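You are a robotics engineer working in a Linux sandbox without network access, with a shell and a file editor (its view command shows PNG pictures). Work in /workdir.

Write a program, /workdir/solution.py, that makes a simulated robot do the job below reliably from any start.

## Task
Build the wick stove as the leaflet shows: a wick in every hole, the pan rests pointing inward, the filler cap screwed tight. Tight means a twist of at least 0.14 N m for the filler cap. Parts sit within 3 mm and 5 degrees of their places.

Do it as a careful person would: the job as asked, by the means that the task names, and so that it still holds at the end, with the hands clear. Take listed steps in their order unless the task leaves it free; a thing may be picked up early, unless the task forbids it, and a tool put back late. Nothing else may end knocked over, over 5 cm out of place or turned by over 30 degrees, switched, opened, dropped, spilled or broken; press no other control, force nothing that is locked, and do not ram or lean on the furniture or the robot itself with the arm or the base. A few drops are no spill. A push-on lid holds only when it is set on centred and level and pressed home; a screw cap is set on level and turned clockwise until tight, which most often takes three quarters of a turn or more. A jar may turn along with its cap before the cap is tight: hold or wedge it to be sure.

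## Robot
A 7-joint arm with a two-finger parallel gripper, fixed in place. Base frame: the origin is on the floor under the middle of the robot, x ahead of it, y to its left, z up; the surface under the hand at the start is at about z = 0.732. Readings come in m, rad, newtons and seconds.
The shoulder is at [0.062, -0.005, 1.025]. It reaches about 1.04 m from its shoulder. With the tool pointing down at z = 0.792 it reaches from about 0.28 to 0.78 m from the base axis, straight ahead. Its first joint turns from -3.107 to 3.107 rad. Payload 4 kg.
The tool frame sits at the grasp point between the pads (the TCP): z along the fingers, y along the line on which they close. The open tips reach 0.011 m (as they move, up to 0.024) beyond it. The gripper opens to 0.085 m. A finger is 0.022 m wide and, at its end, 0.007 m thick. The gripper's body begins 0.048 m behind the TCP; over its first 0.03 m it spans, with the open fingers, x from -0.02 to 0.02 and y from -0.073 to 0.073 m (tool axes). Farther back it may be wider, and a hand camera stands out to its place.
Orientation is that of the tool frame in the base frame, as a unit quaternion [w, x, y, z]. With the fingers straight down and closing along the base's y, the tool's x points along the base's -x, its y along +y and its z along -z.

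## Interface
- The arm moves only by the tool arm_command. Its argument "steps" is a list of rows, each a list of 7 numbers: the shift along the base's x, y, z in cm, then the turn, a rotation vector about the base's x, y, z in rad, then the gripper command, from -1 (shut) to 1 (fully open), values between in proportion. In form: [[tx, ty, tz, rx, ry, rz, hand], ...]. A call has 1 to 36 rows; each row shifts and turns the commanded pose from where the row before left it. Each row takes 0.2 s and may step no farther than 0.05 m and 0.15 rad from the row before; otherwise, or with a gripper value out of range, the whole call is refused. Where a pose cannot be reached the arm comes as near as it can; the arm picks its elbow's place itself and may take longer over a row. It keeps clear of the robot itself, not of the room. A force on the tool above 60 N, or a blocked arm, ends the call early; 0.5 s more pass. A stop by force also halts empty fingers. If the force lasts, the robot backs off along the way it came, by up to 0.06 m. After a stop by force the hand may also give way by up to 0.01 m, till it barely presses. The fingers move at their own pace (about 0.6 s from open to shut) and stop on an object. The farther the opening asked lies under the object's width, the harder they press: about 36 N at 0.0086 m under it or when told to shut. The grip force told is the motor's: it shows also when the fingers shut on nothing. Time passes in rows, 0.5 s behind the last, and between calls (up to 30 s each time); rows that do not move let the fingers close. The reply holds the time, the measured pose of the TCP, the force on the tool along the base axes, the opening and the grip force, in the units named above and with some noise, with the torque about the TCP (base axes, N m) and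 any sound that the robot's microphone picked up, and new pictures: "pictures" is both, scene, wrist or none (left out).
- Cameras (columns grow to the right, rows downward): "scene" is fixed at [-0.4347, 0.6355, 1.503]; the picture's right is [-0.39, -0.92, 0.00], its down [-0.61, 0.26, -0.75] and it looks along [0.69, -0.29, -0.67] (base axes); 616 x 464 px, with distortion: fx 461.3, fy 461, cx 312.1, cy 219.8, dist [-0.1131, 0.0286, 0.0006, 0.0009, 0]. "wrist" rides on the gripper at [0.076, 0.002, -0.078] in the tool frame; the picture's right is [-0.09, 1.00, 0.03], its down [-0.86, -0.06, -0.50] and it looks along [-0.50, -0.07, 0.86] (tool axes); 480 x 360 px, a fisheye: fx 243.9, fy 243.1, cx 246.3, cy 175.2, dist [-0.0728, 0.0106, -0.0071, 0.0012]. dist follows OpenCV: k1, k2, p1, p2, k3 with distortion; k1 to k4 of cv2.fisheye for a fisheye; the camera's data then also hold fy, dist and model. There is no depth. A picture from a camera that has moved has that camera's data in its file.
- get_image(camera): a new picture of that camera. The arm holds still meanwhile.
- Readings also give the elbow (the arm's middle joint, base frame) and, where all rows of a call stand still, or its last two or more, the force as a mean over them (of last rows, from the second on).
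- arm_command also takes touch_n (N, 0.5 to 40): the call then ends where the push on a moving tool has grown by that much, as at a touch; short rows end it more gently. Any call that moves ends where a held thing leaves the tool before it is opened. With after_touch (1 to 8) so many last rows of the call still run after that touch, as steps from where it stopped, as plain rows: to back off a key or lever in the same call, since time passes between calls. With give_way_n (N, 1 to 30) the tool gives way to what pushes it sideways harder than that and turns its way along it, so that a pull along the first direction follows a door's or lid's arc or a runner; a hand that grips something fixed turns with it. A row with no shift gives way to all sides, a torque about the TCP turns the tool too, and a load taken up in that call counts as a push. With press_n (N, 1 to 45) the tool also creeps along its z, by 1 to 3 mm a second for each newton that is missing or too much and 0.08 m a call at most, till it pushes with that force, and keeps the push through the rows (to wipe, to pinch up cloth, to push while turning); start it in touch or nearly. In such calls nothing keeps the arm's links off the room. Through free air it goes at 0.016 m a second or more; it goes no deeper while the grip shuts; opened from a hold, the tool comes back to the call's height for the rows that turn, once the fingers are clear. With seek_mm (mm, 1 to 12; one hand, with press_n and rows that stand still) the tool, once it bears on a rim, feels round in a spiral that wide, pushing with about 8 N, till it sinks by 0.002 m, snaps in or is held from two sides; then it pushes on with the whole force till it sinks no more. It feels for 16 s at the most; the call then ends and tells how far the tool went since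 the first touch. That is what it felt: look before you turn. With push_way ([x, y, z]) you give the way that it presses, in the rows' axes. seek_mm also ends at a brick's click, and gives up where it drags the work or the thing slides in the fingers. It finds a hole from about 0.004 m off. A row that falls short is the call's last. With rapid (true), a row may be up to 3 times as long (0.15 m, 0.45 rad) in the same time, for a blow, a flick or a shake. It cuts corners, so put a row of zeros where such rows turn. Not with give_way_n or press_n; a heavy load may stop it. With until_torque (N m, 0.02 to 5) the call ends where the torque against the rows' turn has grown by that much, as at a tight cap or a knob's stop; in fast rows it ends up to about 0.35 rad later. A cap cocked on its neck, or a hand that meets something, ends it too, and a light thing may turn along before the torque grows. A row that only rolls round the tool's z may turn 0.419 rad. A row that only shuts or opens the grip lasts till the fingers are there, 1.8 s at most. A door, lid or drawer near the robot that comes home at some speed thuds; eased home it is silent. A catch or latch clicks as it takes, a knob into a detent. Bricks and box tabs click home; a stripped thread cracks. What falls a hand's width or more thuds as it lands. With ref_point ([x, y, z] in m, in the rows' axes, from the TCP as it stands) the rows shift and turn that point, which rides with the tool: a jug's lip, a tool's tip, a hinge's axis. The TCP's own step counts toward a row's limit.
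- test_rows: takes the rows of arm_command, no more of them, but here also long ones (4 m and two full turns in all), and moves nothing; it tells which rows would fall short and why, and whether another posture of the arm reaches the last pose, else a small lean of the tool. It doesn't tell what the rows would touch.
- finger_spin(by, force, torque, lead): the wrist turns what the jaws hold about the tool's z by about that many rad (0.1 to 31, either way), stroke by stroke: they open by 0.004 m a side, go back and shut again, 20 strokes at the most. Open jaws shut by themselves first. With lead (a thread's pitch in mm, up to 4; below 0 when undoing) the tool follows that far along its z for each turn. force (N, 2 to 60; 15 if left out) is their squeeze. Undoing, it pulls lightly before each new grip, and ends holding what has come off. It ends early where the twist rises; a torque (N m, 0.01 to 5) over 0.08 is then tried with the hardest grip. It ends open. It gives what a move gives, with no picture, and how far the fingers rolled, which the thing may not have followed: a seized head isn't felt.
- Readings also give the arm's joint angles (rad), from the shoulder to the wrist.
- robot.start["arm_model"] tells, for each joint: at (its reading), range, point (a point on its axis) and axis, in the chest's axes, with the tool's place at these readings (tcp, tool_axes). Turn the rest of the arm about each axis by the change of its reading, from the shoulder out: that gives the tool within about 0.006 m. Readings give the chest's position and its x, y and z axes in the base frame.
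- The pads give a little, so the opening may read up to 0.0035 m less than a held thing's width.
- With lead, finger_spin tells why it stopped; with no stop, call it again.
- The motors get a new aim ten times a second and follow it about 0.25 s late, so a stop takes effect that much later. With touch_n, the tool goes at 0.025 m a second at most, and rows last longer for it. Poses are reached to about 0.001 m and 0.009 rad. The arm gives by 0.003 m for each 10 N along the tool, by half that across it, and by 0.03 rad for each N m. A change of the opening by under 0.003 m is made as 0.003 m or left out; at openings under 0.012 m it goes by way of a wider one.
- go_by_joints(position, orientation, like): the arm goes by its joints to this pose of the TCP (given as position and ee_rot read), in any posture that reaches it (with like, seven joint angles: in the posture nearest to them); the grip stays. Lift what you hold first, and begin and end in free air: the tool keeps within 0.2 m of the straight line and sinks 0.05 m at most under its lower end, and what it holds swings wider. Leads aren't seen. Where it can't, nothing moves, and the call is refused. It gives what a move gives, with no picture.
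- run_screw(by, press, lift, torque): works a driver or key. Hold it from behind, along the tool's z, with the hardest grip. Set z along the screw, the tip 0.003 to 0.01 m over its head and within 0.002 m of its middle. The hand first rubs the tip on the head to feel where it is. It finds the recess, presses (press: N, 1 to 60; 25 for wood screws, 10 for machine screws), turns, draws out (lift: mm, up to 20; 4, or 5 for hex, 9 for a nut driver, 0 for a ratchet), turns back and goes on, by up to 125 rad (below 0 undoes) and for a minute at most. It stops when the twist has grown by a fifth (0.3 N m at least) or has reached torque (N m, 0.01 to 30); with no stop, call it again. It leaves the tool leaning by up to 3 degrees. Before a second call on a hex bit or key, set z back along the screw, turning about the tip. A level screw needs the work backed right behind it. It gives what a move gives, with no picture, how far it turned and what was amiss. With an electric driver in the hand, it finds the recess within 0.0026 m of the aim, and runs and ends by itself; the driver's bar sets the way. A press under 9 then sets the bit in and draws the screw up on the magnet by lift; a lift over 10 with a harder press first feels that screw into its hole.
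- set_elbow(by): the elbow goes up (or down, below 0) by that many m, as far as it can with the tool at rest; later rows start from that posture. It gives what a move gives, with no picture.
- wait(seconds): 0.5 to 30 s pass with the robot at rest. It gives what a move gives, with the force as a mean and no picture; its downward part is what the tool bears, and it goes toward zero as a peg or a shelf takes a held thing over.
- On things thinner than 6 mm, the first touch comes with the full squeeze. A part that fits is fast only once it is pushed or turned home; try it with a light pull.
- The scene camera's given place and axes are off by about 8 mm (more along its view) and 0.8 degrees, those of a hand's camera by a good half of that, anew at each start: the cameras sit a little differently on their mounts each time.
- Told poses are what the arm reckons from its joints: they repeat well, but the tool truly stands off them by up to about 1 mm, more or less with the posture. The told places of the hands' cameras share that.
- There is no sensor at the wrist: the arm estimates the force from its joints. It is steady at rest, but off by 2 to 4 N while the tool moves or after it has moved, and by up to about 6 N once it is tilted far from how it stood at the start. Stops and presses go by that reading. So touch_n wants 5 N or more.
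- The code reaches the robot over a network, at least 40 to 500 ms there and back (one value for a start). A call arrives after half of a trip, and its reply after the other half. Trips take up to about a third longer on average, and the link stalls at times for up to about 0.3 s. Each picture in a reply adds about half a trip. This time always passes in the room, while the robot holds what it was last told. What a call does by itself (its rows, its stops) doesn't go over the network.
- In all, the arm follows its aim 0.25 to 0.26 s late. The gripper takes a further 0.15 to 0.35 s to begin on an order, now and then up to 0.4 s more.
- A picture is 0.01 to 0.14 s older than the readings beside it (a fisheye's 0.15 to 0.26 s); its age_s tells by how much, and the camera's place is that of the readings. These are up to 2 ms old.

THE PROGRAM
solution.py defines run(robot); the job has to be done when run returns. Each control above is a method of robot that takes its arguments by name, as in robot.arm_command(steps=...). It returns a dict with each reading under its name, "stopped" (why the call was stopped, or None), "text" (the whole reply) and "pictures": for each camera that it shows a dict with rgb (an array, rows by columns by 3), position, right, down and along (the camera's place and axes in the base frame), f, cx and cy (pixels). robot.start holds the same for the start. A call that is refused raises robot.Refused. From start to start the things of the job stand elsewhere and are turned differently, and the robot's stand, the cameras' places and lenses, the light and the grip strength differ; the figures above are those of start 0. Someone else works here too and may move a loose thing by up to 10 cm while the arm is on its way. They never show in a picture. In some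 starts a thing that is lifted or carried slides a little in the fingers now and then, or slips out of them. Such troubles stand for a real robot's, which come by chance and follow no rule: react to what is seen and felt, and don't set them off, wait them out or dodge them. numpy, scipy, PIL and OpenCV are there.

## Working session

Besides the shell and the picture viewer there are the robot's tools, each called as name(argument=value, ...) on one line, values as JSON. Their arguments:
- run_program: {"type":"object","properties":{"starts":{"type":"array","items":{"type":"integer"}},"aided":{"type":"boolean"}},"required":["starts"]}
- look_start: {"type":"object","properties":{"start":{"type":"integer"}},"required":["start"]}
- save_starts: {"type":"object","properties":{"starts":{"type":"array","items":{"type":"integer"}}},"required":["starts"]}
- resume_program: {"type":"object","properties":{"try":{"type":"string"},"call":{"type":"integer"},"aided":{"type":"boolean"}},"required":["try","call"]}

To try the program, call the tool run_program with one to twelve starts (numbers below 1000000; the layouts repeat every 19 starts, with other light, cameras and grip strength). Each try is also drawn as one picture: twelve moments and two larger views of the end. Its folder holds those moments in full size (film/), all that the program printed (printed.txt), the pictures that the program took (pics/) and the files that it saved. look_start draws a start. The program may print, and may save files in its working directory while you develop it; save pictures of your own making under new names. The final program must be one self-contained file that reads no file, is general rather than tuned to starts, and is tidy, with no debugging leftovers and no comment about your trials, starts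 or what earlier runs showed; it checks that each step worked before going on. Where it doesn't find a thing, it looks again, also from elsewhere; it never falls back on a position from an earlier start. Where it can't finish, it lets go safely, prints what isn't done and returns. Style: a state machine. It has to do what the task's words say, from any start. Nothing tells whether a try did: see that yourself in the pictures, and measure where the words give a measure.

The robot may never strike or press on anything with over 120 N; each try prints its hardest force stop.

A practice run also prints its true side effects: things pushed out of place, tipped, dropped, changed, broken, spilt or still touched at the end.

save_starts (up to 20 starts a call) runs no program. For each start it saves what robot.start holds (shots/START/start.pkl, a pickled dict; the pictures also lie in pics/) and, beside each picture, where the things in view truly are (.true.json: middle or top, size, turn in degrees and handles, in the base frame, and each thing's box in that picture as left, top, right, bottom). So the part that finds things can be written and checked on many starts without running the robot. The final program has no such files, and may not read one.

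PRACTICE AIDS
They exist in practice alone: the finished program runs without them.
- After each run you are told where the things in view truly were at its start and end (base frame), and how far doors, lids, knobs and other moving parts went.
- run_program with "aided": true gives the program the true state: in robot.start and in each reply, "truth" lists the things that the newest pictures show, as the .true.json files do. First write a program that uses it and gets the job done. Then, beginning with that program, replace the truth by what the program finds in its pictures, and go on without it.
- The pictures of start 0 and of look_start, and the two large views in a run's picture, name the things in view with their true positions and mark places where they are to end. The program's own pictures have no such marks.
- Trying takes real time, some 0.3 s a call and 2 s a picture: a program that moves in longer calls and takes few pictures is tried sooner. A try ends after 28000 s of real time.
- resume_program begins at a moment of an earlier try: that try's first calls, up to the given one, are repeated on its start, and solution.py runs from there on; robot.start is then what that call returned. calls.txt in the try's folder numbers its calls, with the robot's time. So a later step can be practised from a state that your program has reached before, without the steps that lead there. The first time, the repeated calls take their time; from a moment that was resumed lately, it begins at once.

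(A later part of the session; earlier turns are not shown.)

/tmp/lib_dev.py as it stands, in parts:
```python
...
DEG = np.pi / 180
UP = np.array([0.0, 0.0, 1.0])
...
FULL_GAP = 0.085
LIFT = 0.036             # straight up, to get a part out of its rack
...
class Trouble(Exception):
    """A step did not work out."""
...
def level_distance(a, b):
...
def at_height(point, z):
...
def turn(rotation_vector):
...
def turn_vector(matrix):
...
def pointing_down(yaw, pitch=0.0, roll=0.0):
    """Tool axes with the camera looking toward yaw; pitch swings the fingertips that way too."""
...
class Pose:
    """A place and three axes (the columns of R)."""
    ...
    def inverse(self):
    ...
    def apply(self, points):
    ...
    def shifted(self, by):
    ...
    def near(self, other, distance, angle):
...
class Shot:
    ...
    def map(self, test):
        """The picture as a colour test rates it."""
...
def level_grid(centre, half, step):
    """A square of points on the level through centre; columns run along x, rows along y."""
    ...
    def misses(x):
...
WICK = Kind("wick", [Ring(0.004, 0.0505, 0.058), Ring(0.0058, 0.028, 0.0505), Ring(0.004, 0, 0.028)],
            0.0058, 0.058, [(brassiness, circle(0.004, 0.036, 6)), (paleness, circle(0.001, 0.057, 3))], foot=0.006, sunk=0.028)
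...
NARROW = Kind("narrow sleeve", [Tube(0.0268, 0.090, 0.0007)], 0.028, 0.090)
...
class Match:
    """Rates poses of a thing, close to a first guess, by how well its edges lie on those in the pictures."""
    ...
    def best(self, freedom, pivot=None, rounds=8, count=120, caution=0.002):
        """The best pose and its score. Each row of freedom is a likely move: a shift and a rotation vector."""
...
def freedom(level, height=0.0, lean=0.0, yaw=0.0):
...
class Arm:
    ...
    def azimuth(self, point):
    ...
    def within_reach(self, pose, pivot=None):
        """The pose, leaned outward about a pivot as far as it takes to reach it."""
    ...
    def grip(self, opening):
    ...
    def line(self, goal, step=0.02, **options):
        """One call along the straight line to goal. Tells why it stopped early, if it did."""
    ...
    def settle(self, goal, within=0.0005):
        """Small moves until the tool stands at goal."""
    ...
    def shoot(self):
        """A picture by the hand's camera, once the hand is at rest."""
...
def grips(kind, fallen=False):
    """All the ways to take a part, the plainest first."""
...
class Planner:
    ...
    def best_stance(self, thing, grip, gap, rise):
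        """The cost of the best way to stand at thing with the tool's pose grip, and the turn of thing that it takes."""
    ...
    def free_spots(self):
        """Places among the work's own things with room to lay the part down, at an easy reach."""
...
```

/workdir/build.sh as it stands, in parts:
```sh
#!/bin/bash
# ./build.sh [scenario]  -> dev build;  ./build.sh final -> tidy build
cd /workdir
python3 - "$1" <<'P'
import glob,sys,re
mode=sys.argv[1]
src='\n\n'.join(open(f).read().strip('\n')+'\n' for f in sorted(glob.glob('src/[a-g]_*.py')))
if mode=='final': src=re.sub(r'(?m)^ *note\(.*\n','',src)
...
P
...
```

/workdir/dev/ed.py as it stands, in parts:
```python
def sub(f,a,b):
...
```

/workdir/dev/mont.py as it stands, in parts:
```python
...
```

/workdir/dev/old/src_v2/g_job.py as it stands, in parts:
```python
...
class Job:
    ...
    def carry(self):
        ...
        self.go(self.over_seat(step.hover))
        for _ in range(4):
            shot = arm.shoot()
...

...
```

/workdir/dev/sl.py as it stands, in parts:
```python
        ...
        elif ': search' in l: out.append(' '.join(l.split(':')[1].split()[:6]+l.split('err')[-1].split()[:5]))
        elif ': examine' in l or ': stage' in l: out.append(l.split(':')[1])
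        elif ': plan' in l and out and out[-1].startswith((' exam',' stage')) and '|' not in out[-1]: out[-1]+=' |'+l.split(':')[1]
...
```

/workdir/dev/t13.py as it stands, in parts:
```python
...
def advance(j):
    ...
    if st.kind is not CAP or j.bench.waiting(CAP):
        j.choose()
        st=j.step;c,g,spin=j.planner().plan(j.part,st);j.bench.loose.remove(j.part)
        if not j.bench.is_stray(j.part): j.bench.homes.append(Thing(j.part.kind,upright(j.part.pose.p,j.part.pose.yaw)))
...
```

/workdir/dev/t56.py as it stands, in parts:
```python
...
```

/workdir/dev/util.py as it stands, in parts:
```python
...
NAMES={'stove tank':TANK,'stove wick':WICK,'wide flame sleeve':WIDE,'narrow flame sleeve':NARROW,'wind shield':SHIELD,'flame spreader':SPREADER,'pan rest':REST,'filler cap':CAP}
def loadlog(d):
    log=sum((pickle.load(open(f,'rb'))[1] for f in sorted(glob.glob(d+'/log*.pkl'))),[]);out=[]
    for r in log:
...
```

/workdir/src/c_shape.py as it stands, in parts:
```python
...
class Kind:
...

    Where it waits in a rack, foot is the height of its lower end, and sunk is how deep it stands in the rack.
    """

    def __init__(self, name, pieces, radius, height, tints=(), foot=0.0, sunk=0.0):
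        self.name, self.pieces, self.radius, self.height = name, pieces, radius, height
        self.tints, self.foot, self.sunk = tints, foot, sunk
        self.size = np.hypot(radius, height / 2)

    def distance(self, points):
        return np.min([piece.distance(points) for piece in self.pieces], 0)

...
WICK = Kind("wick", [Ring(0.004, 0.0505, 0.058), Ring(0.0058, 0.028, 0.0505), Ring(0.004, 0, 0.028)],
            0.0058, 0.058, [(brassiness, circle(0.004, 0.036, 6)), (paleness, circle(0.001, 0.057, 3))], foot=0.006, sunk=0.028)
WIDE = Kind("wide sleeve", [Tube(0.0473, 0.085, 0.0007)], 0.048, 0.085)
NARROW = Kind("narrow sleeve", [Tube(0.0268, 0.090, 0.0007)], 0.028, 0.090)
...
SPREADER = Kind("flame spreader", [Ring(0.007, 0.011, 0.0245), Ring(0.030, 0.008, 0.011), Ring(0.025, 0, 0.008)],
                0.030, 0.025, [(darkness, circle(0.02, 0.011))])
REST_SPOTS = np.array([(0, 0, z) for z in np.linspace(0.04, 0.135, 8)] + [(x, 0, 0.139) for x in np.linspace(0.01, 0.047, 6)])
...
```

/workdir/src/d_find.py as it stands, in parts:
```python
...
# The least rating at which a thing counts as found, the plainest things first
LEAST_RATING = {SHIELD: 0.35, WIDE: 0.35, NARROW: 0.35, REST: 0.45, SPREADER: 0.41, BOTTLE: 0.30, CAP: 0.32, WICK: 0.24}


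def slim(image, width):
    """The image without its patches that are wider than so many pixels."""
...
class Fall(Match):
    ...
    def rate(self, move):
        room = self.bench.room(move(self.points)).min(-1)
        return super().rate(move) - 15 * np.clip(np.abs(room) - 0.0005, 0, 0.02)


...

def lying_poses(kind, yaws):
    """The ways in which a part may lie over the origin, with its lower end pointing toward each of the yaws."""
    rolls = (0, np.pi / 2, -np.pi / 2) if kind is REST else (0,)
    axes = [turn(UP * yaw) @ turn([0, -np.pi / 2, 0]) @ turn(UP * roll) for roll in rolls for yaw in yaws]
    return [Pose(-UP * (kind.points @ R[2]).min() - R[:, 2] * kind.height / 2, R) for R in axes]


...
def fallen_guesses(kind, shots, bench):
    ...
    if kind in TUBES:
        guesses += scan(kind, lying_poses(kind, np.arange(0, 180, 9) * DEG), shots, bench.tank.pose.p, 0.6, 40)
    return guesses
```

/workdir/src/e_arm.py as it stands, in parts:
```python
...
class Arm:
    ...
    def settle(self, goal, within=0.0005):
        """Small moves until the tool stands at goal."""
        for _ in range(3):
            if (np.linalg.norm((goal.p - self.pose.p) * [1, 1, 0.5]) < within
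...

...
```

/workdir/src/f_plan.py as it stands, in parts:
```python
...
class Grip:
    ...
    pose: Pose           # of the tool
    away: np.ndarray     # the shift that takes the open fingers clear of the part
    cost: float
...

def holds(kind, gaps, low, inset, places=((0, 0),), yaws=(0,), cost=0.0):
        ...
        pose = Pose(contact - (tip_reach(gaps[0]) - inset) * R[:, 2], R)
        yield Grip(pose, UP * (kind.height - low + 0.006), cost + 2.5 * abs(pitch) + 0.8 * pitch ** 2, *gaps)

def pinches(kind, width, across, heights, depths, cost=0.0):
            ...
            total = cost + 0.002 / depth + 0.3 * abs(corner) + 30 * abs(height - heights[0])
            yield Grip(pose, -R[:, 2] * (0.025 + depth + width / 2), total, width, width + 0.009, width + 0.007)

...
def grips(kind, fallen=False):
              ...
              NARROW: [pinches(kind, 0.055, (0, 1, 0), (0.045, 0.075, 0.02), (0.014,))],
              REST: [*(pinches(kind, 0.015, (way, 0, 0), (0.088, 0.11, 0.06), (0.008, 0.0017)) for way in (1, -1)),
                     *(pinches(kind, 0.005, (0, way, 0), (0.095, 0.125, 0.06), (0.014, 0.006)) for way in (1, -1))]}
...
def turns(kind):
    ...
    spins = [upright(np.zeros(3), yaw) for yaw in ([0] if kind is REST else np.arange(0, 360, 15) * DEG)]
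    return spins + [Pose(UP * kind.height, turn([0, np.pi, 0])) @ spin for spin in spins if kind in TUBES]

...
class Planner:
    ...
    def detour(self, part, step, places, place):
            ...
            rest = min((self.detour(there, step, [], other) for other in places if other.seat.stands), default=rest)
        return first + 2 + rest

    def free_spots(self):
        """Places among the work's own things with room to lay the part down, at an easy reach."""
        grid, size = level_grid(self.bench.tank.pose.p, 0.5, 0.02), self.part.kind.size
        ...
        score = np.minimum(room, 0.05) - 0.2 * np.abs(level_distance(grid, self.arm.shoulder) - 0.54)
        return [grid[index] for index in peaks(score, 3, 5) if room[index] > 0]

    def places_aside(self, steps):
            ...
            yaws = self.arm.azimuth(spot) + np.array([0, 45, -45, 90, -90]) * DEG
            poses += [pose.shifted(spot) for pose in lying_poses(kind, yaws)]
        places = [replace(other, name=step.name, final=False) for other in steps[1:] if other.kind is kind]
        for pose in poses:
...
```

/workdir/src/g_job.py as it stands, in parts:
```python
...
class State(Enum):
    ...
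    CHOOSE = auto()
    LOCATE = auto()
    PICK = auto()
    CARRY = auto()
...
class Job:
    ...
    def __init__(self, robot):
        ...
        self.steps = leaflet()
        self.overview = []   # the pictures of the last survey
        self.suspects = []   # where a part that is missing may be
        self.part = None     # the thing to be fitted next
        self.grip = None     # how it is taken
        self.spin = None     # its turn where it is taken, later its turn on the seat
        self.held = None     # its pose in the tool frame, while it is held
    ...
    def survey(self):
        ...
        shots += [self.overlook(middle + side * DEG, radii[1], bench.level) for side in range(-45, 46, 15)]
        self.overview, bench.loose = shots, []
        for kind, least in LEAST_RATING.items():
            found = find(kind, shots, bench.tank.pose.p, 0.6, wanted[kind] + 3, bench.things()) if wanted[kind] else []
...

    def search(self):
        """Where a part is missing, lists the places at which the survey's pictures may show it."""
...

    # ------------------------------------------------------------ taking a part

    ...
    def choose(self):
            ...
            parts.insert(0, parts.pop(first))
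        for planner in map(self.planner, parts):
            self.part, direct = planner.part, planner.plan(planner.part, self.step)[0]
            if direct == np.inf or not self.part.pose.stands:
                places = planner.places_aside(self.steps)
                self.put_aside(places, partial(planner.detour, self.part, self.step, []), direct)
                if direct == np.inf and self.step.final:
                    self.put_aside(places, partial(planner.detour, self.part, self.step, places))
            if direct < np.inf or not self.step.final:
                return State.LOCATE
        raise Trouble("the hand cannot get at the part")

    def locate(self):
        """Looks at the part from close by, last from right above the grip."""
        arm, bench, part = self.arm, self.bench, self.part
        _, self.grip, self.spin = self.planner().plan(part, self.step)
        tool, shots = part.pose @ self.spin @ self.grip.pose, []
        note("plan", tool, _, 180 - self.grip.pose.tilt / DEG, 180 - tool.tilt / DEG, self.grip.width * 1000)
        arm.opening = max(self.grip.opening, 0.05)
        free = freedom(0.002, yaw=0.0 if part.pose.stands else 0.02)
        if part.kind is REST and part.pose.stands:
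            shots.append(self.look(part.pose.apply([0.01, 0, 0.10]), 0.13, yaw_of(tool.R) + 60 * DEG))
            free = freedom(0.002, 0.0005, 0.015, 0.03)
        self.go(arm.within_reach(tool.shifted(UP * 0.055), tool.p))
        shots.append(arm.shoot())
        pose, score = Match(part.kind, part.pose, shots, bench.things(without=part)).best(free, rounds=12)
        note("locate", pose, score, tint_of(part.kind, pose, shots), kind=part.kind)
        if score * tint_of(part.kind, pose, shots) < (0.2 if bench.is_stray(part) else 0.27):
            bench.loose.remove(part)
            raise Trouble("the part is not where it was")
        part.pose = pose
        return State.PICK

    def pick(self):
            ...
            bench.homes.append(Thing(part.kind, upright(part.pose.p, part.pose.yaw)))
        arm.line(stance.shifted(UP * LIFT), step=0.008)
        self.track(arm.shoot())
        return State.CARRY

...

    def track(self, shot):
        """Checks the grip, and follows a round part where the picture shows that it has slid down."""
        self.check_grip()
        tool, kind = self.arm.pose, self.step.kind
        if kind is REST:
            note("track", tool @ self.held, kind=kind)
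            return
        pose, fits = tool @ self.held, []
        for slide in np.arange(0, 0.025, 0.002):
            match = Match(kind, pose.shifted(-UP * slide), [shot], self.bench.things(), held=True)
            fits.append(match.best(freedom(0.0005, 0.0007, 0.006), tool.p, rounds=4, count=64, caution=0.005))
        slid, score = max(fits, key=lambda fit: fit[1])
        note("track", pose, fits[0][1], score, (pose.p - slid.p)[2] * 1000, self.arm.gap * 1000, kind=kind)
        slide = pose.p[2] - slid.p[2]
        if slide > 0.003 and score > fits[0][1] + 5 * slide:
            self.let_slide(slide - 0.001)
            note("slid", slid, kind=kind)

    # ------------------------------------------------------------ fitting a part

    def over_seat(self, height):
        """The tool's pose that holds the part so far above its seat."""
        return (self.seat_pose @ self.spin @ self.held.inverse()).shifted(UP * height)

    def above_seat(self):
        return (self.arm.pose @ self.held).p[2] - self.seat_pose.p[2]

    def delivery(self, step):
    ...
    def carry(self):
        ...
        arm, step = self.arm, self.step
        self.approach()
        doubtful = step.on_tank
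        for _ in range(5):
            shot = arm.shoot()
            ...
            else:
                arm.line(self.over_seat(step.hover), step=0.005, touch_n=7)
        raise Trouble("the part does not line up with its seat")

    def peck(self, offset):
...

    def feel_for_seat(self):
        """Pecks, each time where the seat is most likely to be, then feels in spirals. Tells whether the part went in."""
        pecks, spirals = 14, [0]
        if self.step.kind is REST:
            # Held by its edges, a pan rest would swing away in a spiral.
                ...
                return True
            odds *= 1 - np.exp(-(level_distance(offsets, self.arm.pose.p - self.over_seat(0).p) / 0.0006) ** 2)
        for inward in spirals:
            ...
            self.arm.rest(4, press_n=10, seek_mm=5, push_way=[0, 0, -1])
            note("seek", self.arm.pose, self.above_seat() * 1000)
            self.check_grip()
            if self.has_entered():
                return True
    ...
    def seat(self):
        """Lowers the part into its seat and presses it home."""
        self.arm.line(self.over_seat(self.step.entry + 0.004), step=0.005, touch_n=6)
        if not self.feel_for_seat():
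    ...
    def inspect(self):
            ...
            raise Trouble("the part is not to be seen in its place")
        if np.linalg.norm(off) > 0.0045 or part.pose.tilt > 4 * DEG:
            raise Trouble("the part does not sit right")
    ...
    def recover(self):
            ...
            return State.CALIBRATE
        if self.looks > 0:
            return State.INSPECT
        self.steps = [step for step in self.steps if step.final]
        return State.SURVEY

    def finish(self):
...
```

View /tmp/n.png

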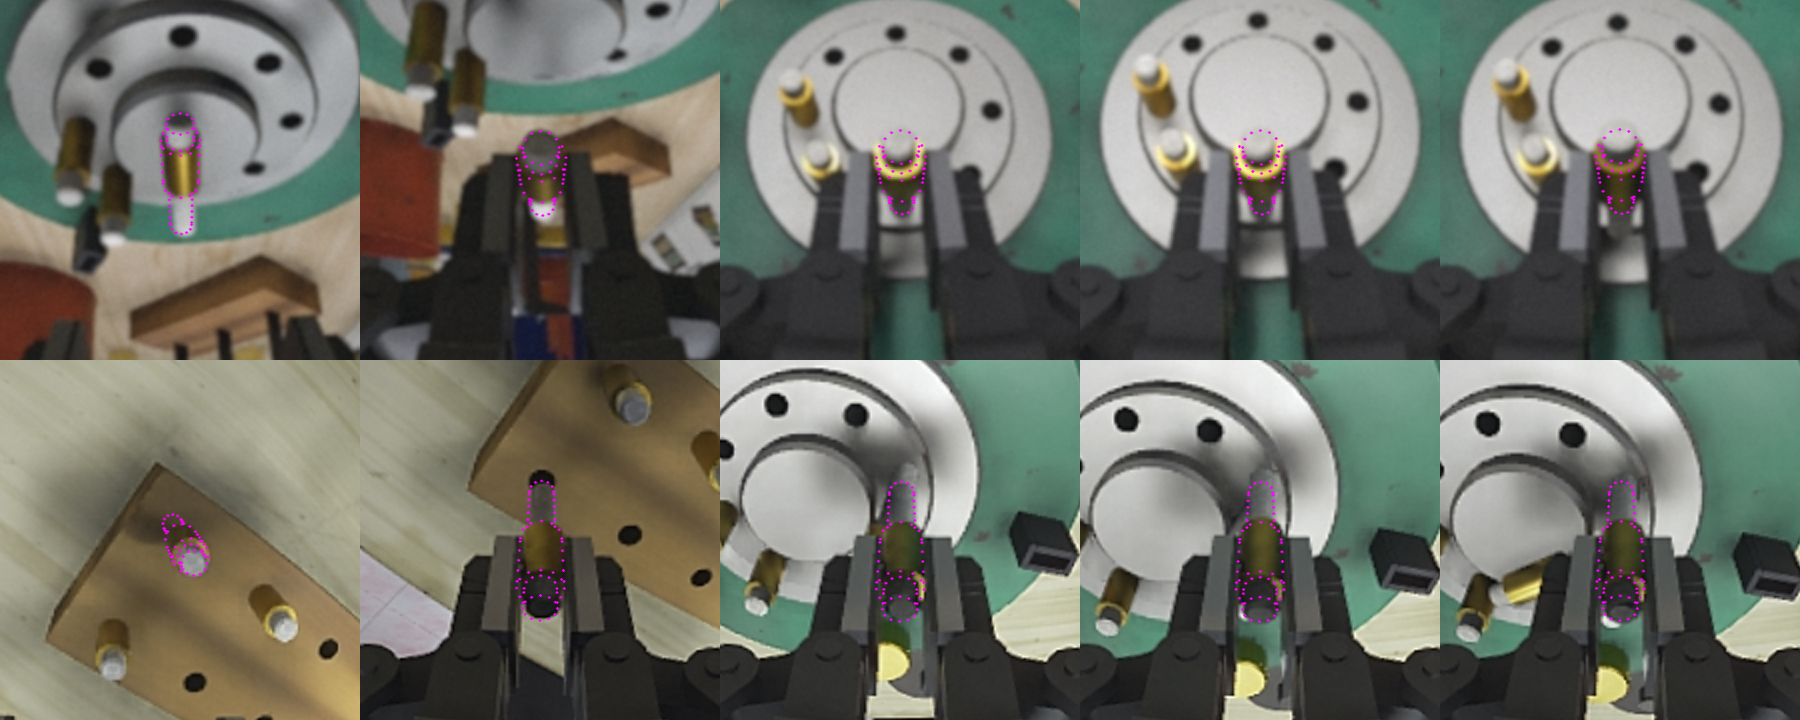

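```bash
cd /workdir/dev && export OMP_NUM_THREADS=1 && cat > t58.py <<'E'
from util import *
rows=[]
for d in sorted(glob.glob('../runs/017_*'))[int(sys.argv[1])::2]:
  for f in sorted(glob.glob(d+'/log*.pkl'))[:2]:
    for s in loadlog(d,f):
        if s.held is None or s.kind not in (WICK,NARROW) : continue
        t=held_truth(s)
        if not t: continue
        pose=s.tool@s.held;y=s.tool.R[:,1];Z=np.zeros(3)
        if not pose.stands: continue
        piv=pose.apply(UP*(0.044 if s.kind is WICK else 0.06));fits=[]
        for a in np.array([0,-5,5,-10,10,-16,16,-24,24])*DEG:
            R=turn(y*a);p=Pose(piv+R@(pose.p-piv),R@pose.R)
            m=Match(s.kind,p,[s],s.things,held=True)
            fits.append(m.best(np.vstack([freedom(0.0005,0.0007,0.006),np.r_[Z,y*0.03*bool(a)]]),piv,rounds=4,count=64,caution=0.005))
        p,sc=max(fits,key=lambda f:f[1])
        slant=180-s.tool.tilt/DEG
        if t['tilt']>1 or slant>30 or sc-fits[0][1]>0.03: print(d[-6:],s.step,s.r['call'],f"slant {slant:.0f} true {t['tilt']} fit {turn_vector(p.R@pose.R.T)@y/DEG:.1f} gain {sc-fits[0][1]:.3f} foot {np.linalg.norm(p.p-pose.p)*1000:.1f}")
        else: rows.append(sc-fits[0][1])
print(len(rows),np.percentile(rows,[50,90]))
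E
python3 - <<'E'
s=open('util.py').read().replace("def loadlog(d):","def loadlog(d,only=None):").replace("for f in sorted(glob.glob(d+'/log*.pkl'))),[])","for f in ([only] if only else sorted(glob.glob(d+'/log*.pkl'))[:3])),[])");open('util.py','w').write(s)
E
(python3 t58.py 0 > /tmp/a.txt 2>&1 & python3 t58.py 1 > /tmp/b.txt 2>&1; wait; cat /tmp/a.txt /tmp/b.txt)
```

```text
start5 wick 2 139 slant 0 true 0 fit -2.1 gain 0.047 foot 1.7
start5 wick 7 316 slant 37 true 1 fit 3.6 gain 0.015 foot 2.3
start5 wick 3 347 slant 0 true 8 fit 7.0 gain 0.105 foot 5.3
start5 wick 3 351 slant 0 true 10 fit 8.3 gain 0.091 foot 6.3
start5 wick 3 357 slant 0 true 10 fit 8.3 gain 0.128 foot 6.3
start5 wick 3 363 slant 0 true 8 fit 5.9 gain 0.098 foot 4.5
start5 wick 3 366 slant 0 true 8 fit 5.6 gain 0.066 foot 4.4
start5 wick 3 372 slant 0 true 8 fit 5.3 gain 0.091 foot 4.1
start5 wick 3 375 slant 0 true 8 fit 5.2 gain 0.074 foot 4.3
start5 wick 3 380 slant 0 true 7 fit 4.7 gain 0.072 foot 3.7
start5 wick 3 386 slant 0 true 6 fit 5.1 gain 0.064 foot 3.8
start5 wick 3 390 slant 0 true 6 fit 5.1 gain 0.062 foot 3.8
start5 wick 3 396 slant 0 true 6 fit 4.8 gain 0.086 foot 3.8
start5 wick 3 401 slant 0 true 3 fit 0.5 gain 0.019 foot 0.5
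start5 wick 3 406 slant 0 true 3 fit 0.1 gain 0.006 foot 0.2
start5 wick 3 412 slant 0 true 2 fit 0.2 gain 0.000 foot 0.4
start5 wick 4 434 slant 0 true 1 fit -2.0 gain 0.039 foot 1.8
start5 wick 6 589 slant 53 true 0 fit -1.5 gain 0.032 foot 2.1
start7 wick 5 205 slant 4 true 0 fit -3.4 gain 0.035 foot 2.9
start7 wick 6 224 slant 0 true 1 fit -2.5 gain 0.049 foot 2.3
start7 wick 8 299 slant 0 true 0 fit -3.1 gain 0.044 foot 2.3
26 [0.0115 0.0285]
start6 wick 1 167 slant 0 true 0 fit 7.3 gain 0.035 foot 6.0
start6 wick 2 188 slant 0 true 0 fit -3.1 gain 0.034 foot 2.6
start6 wick 3 209 slant 0 true 1 fit 3.1 gain 0.047 foot 2.8
start6 wick 3 263 slant 53 true 3 fit -2.1 gain 0.021 foot 1.3
start6 wick 3 270 slant 53 true 4 fit -1.8 gain 0.016 foot 1.1
start6 wick 3 273 slant 53 true 5 fit -3.0 gain 0.044 foot 2.1
start6 wick 3 279 slant 53 true 6 fit 11.6 gain 0.039 foot 10.8
start6 wick 3 285 slant 53 true 7 fit -5.0 gain 0.053 foot 3.6
start6 wick 3 290 slant 53 true 9 fit -6.1 gain 0.101 foot 4.3
start6 wick 3 296 slant 53 true 11 fit -9.5 gain 0.095 foot 7.1
start6 wick 3 302 slant 53 true 12 fit -7.7 gain 0.104 foot 5.7
start6 wick 3 305 slant 53 true 13 fit -10.2 gain 0.132 foot 7.7
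start6 wick 8 402 slant 37 true 0 fit -0.2 gain 0.000 foot 2.8
start6 wick 3 428 slant 0 true 0 fit -3.1 gain 0.032 foot 2.5
start6 wick 5 474 slant 0 true 0 fit -3.0 gain 0.032 foot 2.0
start6 wick 6 543 slant 0 true 1 fit 4.9 gain 0.034 foot 4.6
start6 wick 6 546 slant 0 true 1 fit 7.4 gain 0.040 foot 6.3
start8 wick 2 138 slant 0 true 0 fit -2.8 gain 0.041 foot 2.3
start8 wick 8 215 slant 53 true 1 fit -9.3 gain 0.036 foot 7.0
start8 wick 2 240 slant 0 true 0 fit -2.2 gain 0.033 foot 1.6
start8 wick 3 261 slant 0 true 0 fit 5.8 gain 0.049 foot 5.7
start8 wick 6 332 slant 0 true 0 fit 6.4 gain 0.047 foot 5.3
start8 wick 6 515 slant 37 true 1 fit -0.3 gain 0.000 foot 1.5
start8 narrow sleeve 619 slant 53 true 0 fit 1.7 gain 0.003 foot 1.5
18 [0.0163 0.0267]
```

```bash
cd /workdir/dev && export OMP_NUM_THREADS=1 && python3 - <<'E'
from ed import *
# shapes
sub('c_shape.py','''    Where it waits in a rack, foot is the height of its lower end, and sunk is how deep it stands in the rack.
    """

    def __init__(self, name, pieces, radius, height, tints=(), foot=0.0, sunk=0.0):
''','''    Where it waits in a rack, foot is the height of its lower end, and sunk is how deep it stands in the rack.
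    Turned over about the height of its waist, it looks much the same.
    """

    def __init__(self, name, pieces, radius, height, tints=(), foot=0.0, sunk=0.0, waist=None):
''')
sub('c_shape.py','''        self.size = np.hypot(radius, height / 2)
''','''        self.size = np.hypot(radius, height / 2)
        self.flip = Pose(UP * (2 * waist if waist else height), turn([0, np.pi, 0]))
''')
sub('c_shape.py','''(paleness, circle(0.001, 0.057, 3))], foot=0.006, sunk=0.028)''','''(paleness, circle(0.001, 0.057, 3))],
            foot=0.006, sunk=0.028, waist=0.039)''')
sub('c_shape.py','''[(darkness, circle(0.02, 0.011))])''','''[(darkness, circle(0.02, 0.011))], waist=0.0095)''')
sub('f_plan.py','''[Pose(UP * kind.height, turn([0, np.pi, 0])) @ spin for''','''[kind.flip @ spin for''')
# finding
sub('d_find.py','''        return super().rate(move) - 15 * np.clip(np.abs(room) - 0.0005, 0, 0.02)
''','''        return super().rate(move) - 15 * np.clip(np.abs(room) - 0.0005, 0, 0.02) - 50 * np.clip(-room - 0.002, 0, 0.01)
''')
sub('d_find.py','''def lying_poses(kind, yaws):
    """The ways in which a part may lie over the origin, with its lower end pointing toward each of the yaws."""
    rolls = (0, np.pi / 2, -np.pi / 2) if kind is REST else (0,)
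    axes = [turn(UP * yaw) @ turn([0, -np.pi / 2, 0]) @''','''def lying_poses(kind, yaws, tilt=np.pi / 2):
    """The ways in which a part may lie over the origin, with its lower end pointing toward each of the yaws."""
    rolls = (0, np.pi / 2, -np.pi / 2) if kind is REST else (0,)
    axes = [turn(UP * yaw) @ turn([0, -tilt, 0]) @''')
sub('d_find.py','''shots, bench.tank.pose.p, 0.6, 40)
''','''shots, bench.tank.pose.p, 0.6, 40)
    else:
        overturned = lying_poses(kind, [0], np.pi) + lying_poses(kind, np.arange(0, 360, 20) * DEG, 150 * DEG)
        guesses += [guess @ kind.flip for guess in guesses] + scan(kind, overturned, shots, bench.tank.pose.p, 0.6, 40)
''')
sub('d_find.py','''CAP: 0.32, WICK: 0.24}
''','''CAP: 0.32, WICK: 0.24}
# The same for a part that went missing, when it is seen from close by
SURE_RATING = {SHIELD: 0.35, WIDE: 0.35, NARROW: 0.35, REST: 0.57, SPREADER: 0.41, CAP: 0.38, WICK: 0.27}
''')
# planning
sub('f_plan.py','''    away: np.ndarray     # the shift''','''    contact: np.ndarray  # a point on the line between the pads
    away: np.ndarray     # the shift''')
sub('f_plan.py','yield Grip(pose, UP * (kind','yield Grip(pose, contact, UP * (kind')
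sub('f_plan.py','yield Grip(pose, -R[:, 2]','yield Grip(pose, UP * height, -R[:, 2]')
sub('f_plan.py','''              REST: [*(pinches(kind, 0.015''','''              SPREADER: [pinches(kind, 0.060, (0, 1, 0), (0.0095,), (0.009,))],
              REST: [*(pinches(kind, 0.015''')
sub('f_plan.py','''        return first + 2 + rest
''','''        return first + 1.5 + 4 * level_distance(part.middle, there.middle) + rest
''')
sub('f_plan.py','''        """Places among the work's own things with room to lay the part down, at an easy reach."""''','''        """Places among the work's own things with room to lay the part down, near it and at an easy reach."""''')
sub('f_plan.py''','''        return [grid[index] for index in peaks(score, 3, 5) if room[index] > 0]
''','''        score -= 0.1 * level_distance(grid, self.part.middle) + (room < 0)
        return [grid[index] for index in peaks(score, 3, 5) if room[index] > 0]
''')
sub('f_plan.py','''            poses += [pose.shifted(spot) for pose in lying_poses(kind, yaws)]
''','''            tilt = (75 if kind is SPREADER else 90) * DEG      # from there the spreader tips onto its foot
            poses += [pose.shifted(spot) for pose in lying_poses(kind, yaws, tilt)]
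''')
s=open('../src/f_plan.py').read().rstrip('\n')+'''

    def nudge(self):
        """A stroke of the shut fingers that pushes the part into the open: the tool's poses at its start and end."""
        random, part, fingers = np.random.default_rng(0), self.part, hand_points(0.0)
        body, best = part.pose.apply(part.kind.points), (np.inf, None)
        for way in circle(1, 0, 24):
            rooms = [clearances(body + way * length, self.things).min() for length in np.arange(0, 0.071, 0.01)]
            there = part.middle + way * 0.07
            if min(rooms) < min(rooms[0], 0) - 0.002 or self.area.depth(there) < min(self.area.depth(part.middle), 0.01):
                continue
            outcome = 30 * abs(level_distance(there, self.arm.shoulder) - 0.54) - 200 * rooms[-1]
            for _ in range(200):
                spot = part.pose.apply(UP * part.kind.height * random.uniform(0.15, 0.85))
                tool = Pose(np.zeros(3), pointing_down(*random.uniform(-1, 1, 3) * [np.pi, 0.6, 0.35]))
                tips = tool.apply(fingers)
                tips = tips[tips[:, 2] < tips[:, 2].min() + 0.003]
                low = max(spot[2] - 0.002, self.bench.level + 0.0015)
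                tool = tool.shifted(at_height(spot - tips.mean(0), low - tips[:, 2].min()))
                while clearances(tool.apply(fingers), [part])[0] < 0.004:
                    tool = tool.shifted(-0.003 * way)
                cost = outcome + 100 * abs(np.cross(spot - part.middle, way)[2]) + 2 * self.strain(tool, LIFT)
                for length in (0, 0.08, 0.04, 0.02, 0.06):
                    if cost < best[0]:
                        cost += 0.4 * self.crowding(tool.shifted(way * length), 0.0)
                if cost + self.strain(tool.shifted(way * 0.08), LIFT) < best[0]:
                    best = (cost, (tool, tool.shifted(way * 0.08)))
        return best[1]
'''
open('../src/f_plan.py','w').write(s)
# job
f='g_job.py'
sub(f,'''    LOCATE = auto()
''','''    NUDGE = auto()
    LOCATE = auto()
''')
sub(f,'''        self.overview = []   # the pictures of the last survey
''','''        self.outset = []     # the pictures of the first survey
        self.overview = []   # those of the last survey
''')
sub(f,'''        self.overview, bench.loose = shots, []
''','''        self.outset, self.overview, bench.loose = self.outset or shots, shots, []
''')
between(f,'    def search(self)','    # ------------------------------------------------------------ taking a part','''    def promise(self, rating, thing):
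        """How likely thing is to be the missing part: less so where it lay in the same way before the work began."""
        bench = self.bench
        if bench.is_known(thing) or not 0.25 < level_distance(thing.middle, self.arm.shoulder) < 0.95:
            return 0.0
        if bench.homes and bench.is_stray(thing):
            before = refine(thing.kind, [thing.pose], self.outset, partial(Match, thing.kind), [freedom(0.001, 0.001, 0.02)])
            rating -= max(before[0][0] - 0.6 * rating, 0)
        return rating / LEAST_RATING[thing.kind]

    def search(self):
        """Where a part is missing, lists the places at which the survey's pictures may show it."""
        bench, kind = self.bench, self.step.kind
        guesses = [bench.seated(step).pose for step in self.steps if step.kind is kind]
        if len(bench.waiting(kind)) >= len(guesses):
            return State.CHOOSE
        guesses += [thing.pose for _, thing in find(kind, self.overview, bench.tank.pose.p, 0.6, len(guesses))[:15]]
        found = fit_fallen(kind, guesses + fallen_guesses(kind, self.overview, bench), self.overview, bench)
        found = best_of([(self.promise(rating, thing), thing) for rating, thing in found[:40]], 4 + self.setbacks // 2)
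        note("search", found[0][1].pose if found else bench.tank.pose, *(rating for rating, _ in found[:5]), kind=kind)
        self.suspects = [thing for promise, thing in found if promise > 0.5]
        return State.EXAMINE

    def examine(self):
        """Looks from four sides at the next place where the part may be."""
        arm, bench, kind = self.arm, self.bench, self.step.kind
        if not self.suspects:
            return State.CHOOSE
        suspect, arm.opening = self.suspects.pop(0), FULL_GAP
        with bench.assuming(suspect):
            shots = [self.look(suspect.middle, 0.10 + 0.7 * kind.size, arm.azimuth(suspect.middle) + side * DEG, -8 * DEG)
                     for side in (45, 135, 225, 315)]
        guesses = [pose @ Pose(UP * slide) for pose in (suspect.pose, suspect.pose @ kind.flip) for slide in (0, -0.005, 0.005)]
        rating, thing = fit_fallen(kind, guesses, shots, bench)[0]
        note("examine", thing.pose, rating, thing.middle[2] * 1000 - bench.level * 1000, kind=kind)
        if rating > SURE_RATING[kind] and not bench.is_known(thing):
            bench.loose.append(bench.laid_flat(squared(thing)))
            self.suspects = []
        return State.EXAMINE

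''')
between(f,'''        for planner in map(self.planner, parts):''','    def locate','''        for planner in map(self.planner, parts):
            self.part, direct = planner.part, planner.plan(planner.part, self.step)[0]
            places = planner.places_aside(self.steps) if direct == np.inf or not self.part.pose.stands else []
            self.put_aside(places, partial(planner.detour, self.part, self.step, []), direct)
            if direct == np.inf and self.step.final:
                self.put_aside(places, partial(planner.detour, self.part, self.step, places))
            if direct < np.inf or not self.step.final:
                return State.LOCATE
            stuck = not (self.part.pose.stands and kind.sunk) and all(planner.plan(self.part, place)[0] == np.inf for place in places)
            self.stroke = stuck and planner.nudge()
            if self.stroke:
                return State.NUDGE
        raise Trouble("the hand cannot get at the part")

    def nudge(self):
        """Pushes a part that the fingers cannot get round into the open."""
        arm, (start, end) = self.arm, self.stroke
        note("nudge", start, *(end.p - start.p), 180 - start.tilt / DEG)
        self.bench.misses.append(start)
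        arm.grip(0.0)
        self.go(arm.within_reach(start.shifted(UP * 0.05), start.p))
        if arm.line(start, step=0.005, touch_n=8) and not arm.pose.near(start, 0.003, 0.03):
            raise Trouble("the fingers met something on the way down")
        arm.settle(start, 0.0007)
        arm.line(end, step=0.005, touch_n=8)
        arm.line(arm.pose.shifted(0.1 * (start.p - end.p)))
        arm.line(arm.pose.shifted(UP * LIFT), step=0.008)
        self.bench.loose.remove(self.part)
        self.setbacks += 1
        return State.SURVEY

''')
sub(f,'''        self.grip = None     # how it is taken
''','''        self.stroke = None   # how it is pushed, if it cannot be taken where it is
        self.grip = None     # how it is taken
''')
sub(f,'''        arm.line(stance.shifted(UP * LIFT), step=0.008)
        self.track(arm.shoot())
''','''        arm.line(stance.shifted(UP * LIFT), step=0.008)
        self.check_grip()
''')
between(f,'    def track(self','    # ------------------------------------------------------------ fitting','''    def track(self, shot):
        """Checks the grip, and follows an upright, round part where the picture shows that it has slid or swung."""
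        self.check_grip()
        tool, kind, pose = self.arm.pose, self.step.kind, self.arm.pose @ self.held
        note("track", pose, kind=kind)
        if kind is REST or not pose.stands:
            return
        contact, axis = pose.apply(self.grip.contact), tool.R[:, 1]

        def fit(slide, swing):
            guess = Pose(contact - UP * slide, turn(axis * swing)) @ pose.shifted(-contact)
            free = np.vstack([freedom(0.0005, 0.0007, 0.006), np.r_[0, 0, 0, 0.03 * bool(swing) * axis]])
            match = Match(kind, guess, [shot], self.bench.things(), held=True)
            return match.best(free, contact, rounds=4, count=64, caution=0.005)[::-1]

        slides = [fit(slide, 0) for slide in np.arange(0, 0.025, 0.002)]
        still, (sliding, slid) = slides[0][0], best_of(slides)[0]
        swinging, swung = best_of([fit(0, swing * DEG) for swing in (-24, -16, -10, -5, 5, 10, 16, 24)])[0]
        slide = pose.p[2] - slid.p[2]
        if swinging > max(still + 0.06, sliding + 0.03):
            self.held = tool.inverse() @ swung
            note("slid round", swung, swinging - still, kind=kind)
        elif slide > 0.003 and sliding > still + 5 * slide:
            self.let_slide(slide - 0.001)
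            note("slid", slid, sliding - still, kind=kind)

''')
sub(f,'''        pecks, spirals = 14, [0]
''','''        pecks, spirals, play = 14, [0], 0.0006 if self.step.kind is REST else 0.0011
''')
sub(f,'/ 0.0006) ** 2)','/ play) ** 2)')
sub(f,'''        if self.looks > 0:
            return State.INSPECT
''','''        if self.looks > 0:
            return State.INSPECT
        if self.suspects:
            return State.EXAMINE
''')
sub(f,'''np.linalg.norm(off) > 0.0045 or''','''np.linalg.norm(off) > (0.0065 if step.kind is REST else 0.0045) or''')
E
sed -i "s/': examine' in l or ': stage' in l/': examine' in l or ': stage' in l or ': nudge' in l/" sl.py; cd .. && ./build.sh && grep -n "def peck" -A9 src/g_job.py
```

```text
420:    def peck(self, offset):
421-        """Lowers the part, so far beside its seat, until it touches."""
422-        start = self.over_seat(self.above_seat() + 0.003 * bool(self.arm.reply["stopped"])).shifted(offset)
423-        self.arm.line(start)
424-        self.arm.settle(start)
425-        self.arm.line(self.over_seat(-0.006).shifted(offset), step=0.002, touch_n=6)
426-        note("touch", self.arm.pose, self.above_seat() * 1000)
427-        self.check_grip()
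428-
429-    def has_entered(self):
```

```bash
cd /workdir/dev && export OMP_NUM_THREADS=1 && python3 - <<'E'
from ed import *
f='g_job.py'
between(f,'    def peck(self','    def feel_for_seat','''    def peck(self, offset):
        """Lifts the part off, and lowers it so far beside its seat until it touches."""
        arm = self.arm
        arm.line(arm.pose.shifted(UP * 0.003))
        arm.settle(self.over_seat(self.above_seat()).shifted(offset))
        arm.line(self.over_seat(-0.006).shifted(offset), step=0.002, touch_n=6)
        note("touch", self.arm.pose, self.above_seat() * 1000)

    def has_entered(self):
        """Whether the part has got past the rim of its seat; one that seems not to may only have slid."""
        self.check_grip()
        if self.above_seat() > 0.003 and self.step.kind is not REST:
            self.track(self.arm.shoot())
        elif self.above_seat() > self.step.entry:
            self.let_slide(self.above_seat() - self.step.entry)
        if not self.arm.pose.near(self.over_seat(0), np.inf, 4 * DEG):
            raise Trouble("the part has swung in the fingers")
        return self.above_seat() <= max(0.55 * self.step.entry, self.step.entry - 0.006, 0.003)

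''')
sub(f,'''            note("seek", self.arm.pose, self.above_seat() * 1000)
            self.check_grip()
''','''            note("seek", self.arm.pose, self.above_seat() * 1000)
''')
sub(f,'self.over_seat(self.step.entry + 0.004), step=0.005, touch_n=6)','self.over_seat(self.step.entry + 0.002), step=0.005, touch_n=6)')
sub(f,'''            else:
                arm.line(self.over_seat(step.hover), step=0.005, touch_n=7)
        raise''','''            else:
                self.approach()
        raise''')
sub('e_arm.py','for _ in range(3):','for _ in range(4):')
E
python3 - <<'E'
s=open('t13.py').read().replace("        j.choose()\n","""        if j.choose() is State.NUDGE:
            a,b=j.stroke;j.part.pose=j.part.pose.shifted((b.p-a.p)*0.9);return f" |NUDGE {180-a.tilt/DEG:.0f}"
""");open('t13.py','w').write(s)
E
cat >> t56.py <<'E'
t0=time.time();r=pl.nudge();print(time.time()-t0,r and (r[1].p-r[0].p,why(pl,r[0],0.0,LIFT)))
E
(python3 t56.py ../runs/017_start6 174; python3 t56.py ../runs/017_start7 97) > /tmp/a.txt 2>&1 & python3 t55.py 0 all 6 6 17 17 84 84 105 105 99; wait; cat /tmp/a.txt
```

```text
6 L0 pan re k1 z3 tilt90 r137  |NUDGE 18 |NUDGE 18 |NUDGE 15 |NUDGE 4 |NUDGE 15 |NUDGE 4 |NUDGE 15 |NUDGE 4 |NUDGE 15 LOOP 93
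17 L1 pan re k2 z3 tilt90 r157  |NUDGE 18 |panLAY 2.1 116w15 |pan 3.8 37w15 11
84 L3 pan re k1 z44 tilt85 r302  |NUDGE 13 |pan 4.9 53w5 |pan 0.5 0w5 14
105 L5 pan re k0 z59 tilt93 r84  |pan 0.5 0w5 |pan 0.5 0w5 FAIL 15
99 L5 wick k7 z8 tilt98 r142  FAIL 8
[0.2    0.759  0.7359] [ 0.9882  0.1532 -0.0001] 90.00691888258036 79.82703022673073 [array([0.1961, 0.5053, 0.7301]), array([0.1561, 0.7253, 0.7301]), array([0.3761, 0.3453, 0.7301])]
0
8.196911334991455 (array([-0.0207, -0.0773,  0.    ]), 'lean 31 str 0.677-0.678 low 3.8 tw -75 gap 19.6 wide sleeve out -104')
[0.3128 0.6526 0.7303] [ 0.9293  0.3693 -0.0001] 90.00511443903984 69.25259444971496 [array([0.2898, 0.5875, 0.7245]), array([0.1498, 0.6675, 0.7245]), array([0.5498, 0.4075, 0.7245])]
0
6.983898401260376 (array([-0.04  , -0.0693,  0.    ]), 'lean 14 str 0.656-0.658 low 3.8 tw -109 gap 2.1 wide sleeve out -56')
```

```bash
cd /workdir/dev && export OMP_NUM_THREADS=1 && python3 - <<'E'
s=open('t55.py').read().split('    try:')[0]+'''    ims=globals().setdefault('ims',[])
    for rep in range(2):
        j.part=th;pl=j.planner();im=np.full((450,450,3),255,np.uint8);c=b.tank.pose.p
        px=lambda P:(np.asarray(P)[...,:2]-c[:2])*[500,-500]+225
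        g=level_grid(c,0.449,0.002)[::-1][:450,:450];im[:g.shape[0],:g.shape[1]][pl.area.depth(g)>0]=235
        for t in b.things():
            for u,v in px(t.pose.apply(t.kind.points)).astype(int): cv2.circle(im,(u,v),1,(255,0,0) if t is th else (0,0,0),-1)
        for sp in pl.free_spots(): cv2.circle(im,tuple(px(sp).astype(int)),4,(0,160,0),-1)
        G=grips(kind,True);ok=[g for g in G if pl.best_stance(th,g.pose,g.opening,LIFT)[0]<99]
        print(out,len(ok),len(pl.free_spots()),clearances(th.pose.apply(kind.points),pl.things).min(),th.pose.R[2],level_distance(th.middle,j.arm.shoulder));ims.append(im)
        r=pl.nudge()
        if not r: break
        th.pose=th.pose.shifted(r[1].p-r[0].p)
cv2.imwrite('/tmp/n.png',np.hstack(ims)[...,::-1])
'''
open('t59.py','w').write(s)
E
python3 t59.py 0 all 6 6 105 105 99
```

```text
6 L0 pan re k1 z3 tilt90 r137  0 0 0.003676834133502227 [ 0.  1. -0.] 0.6574631015531995
6 L0 pan re k1 z3 tilt90 r137  35 0 0.02459549378683401 [ 0.  1. -0.] 0.664315866854808
105 L5 pan re k0 z59 tilt93 r84  8 2 0.0005058241030529848 [-0.9971 -0.049  -0.0579] 0.6426394809434465
99 L5 wick k7 z8 tilt98 r142  0 3 0.0014683268379044323 [-0.9912  0.     -0.1323] 0.5850008833468003
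```

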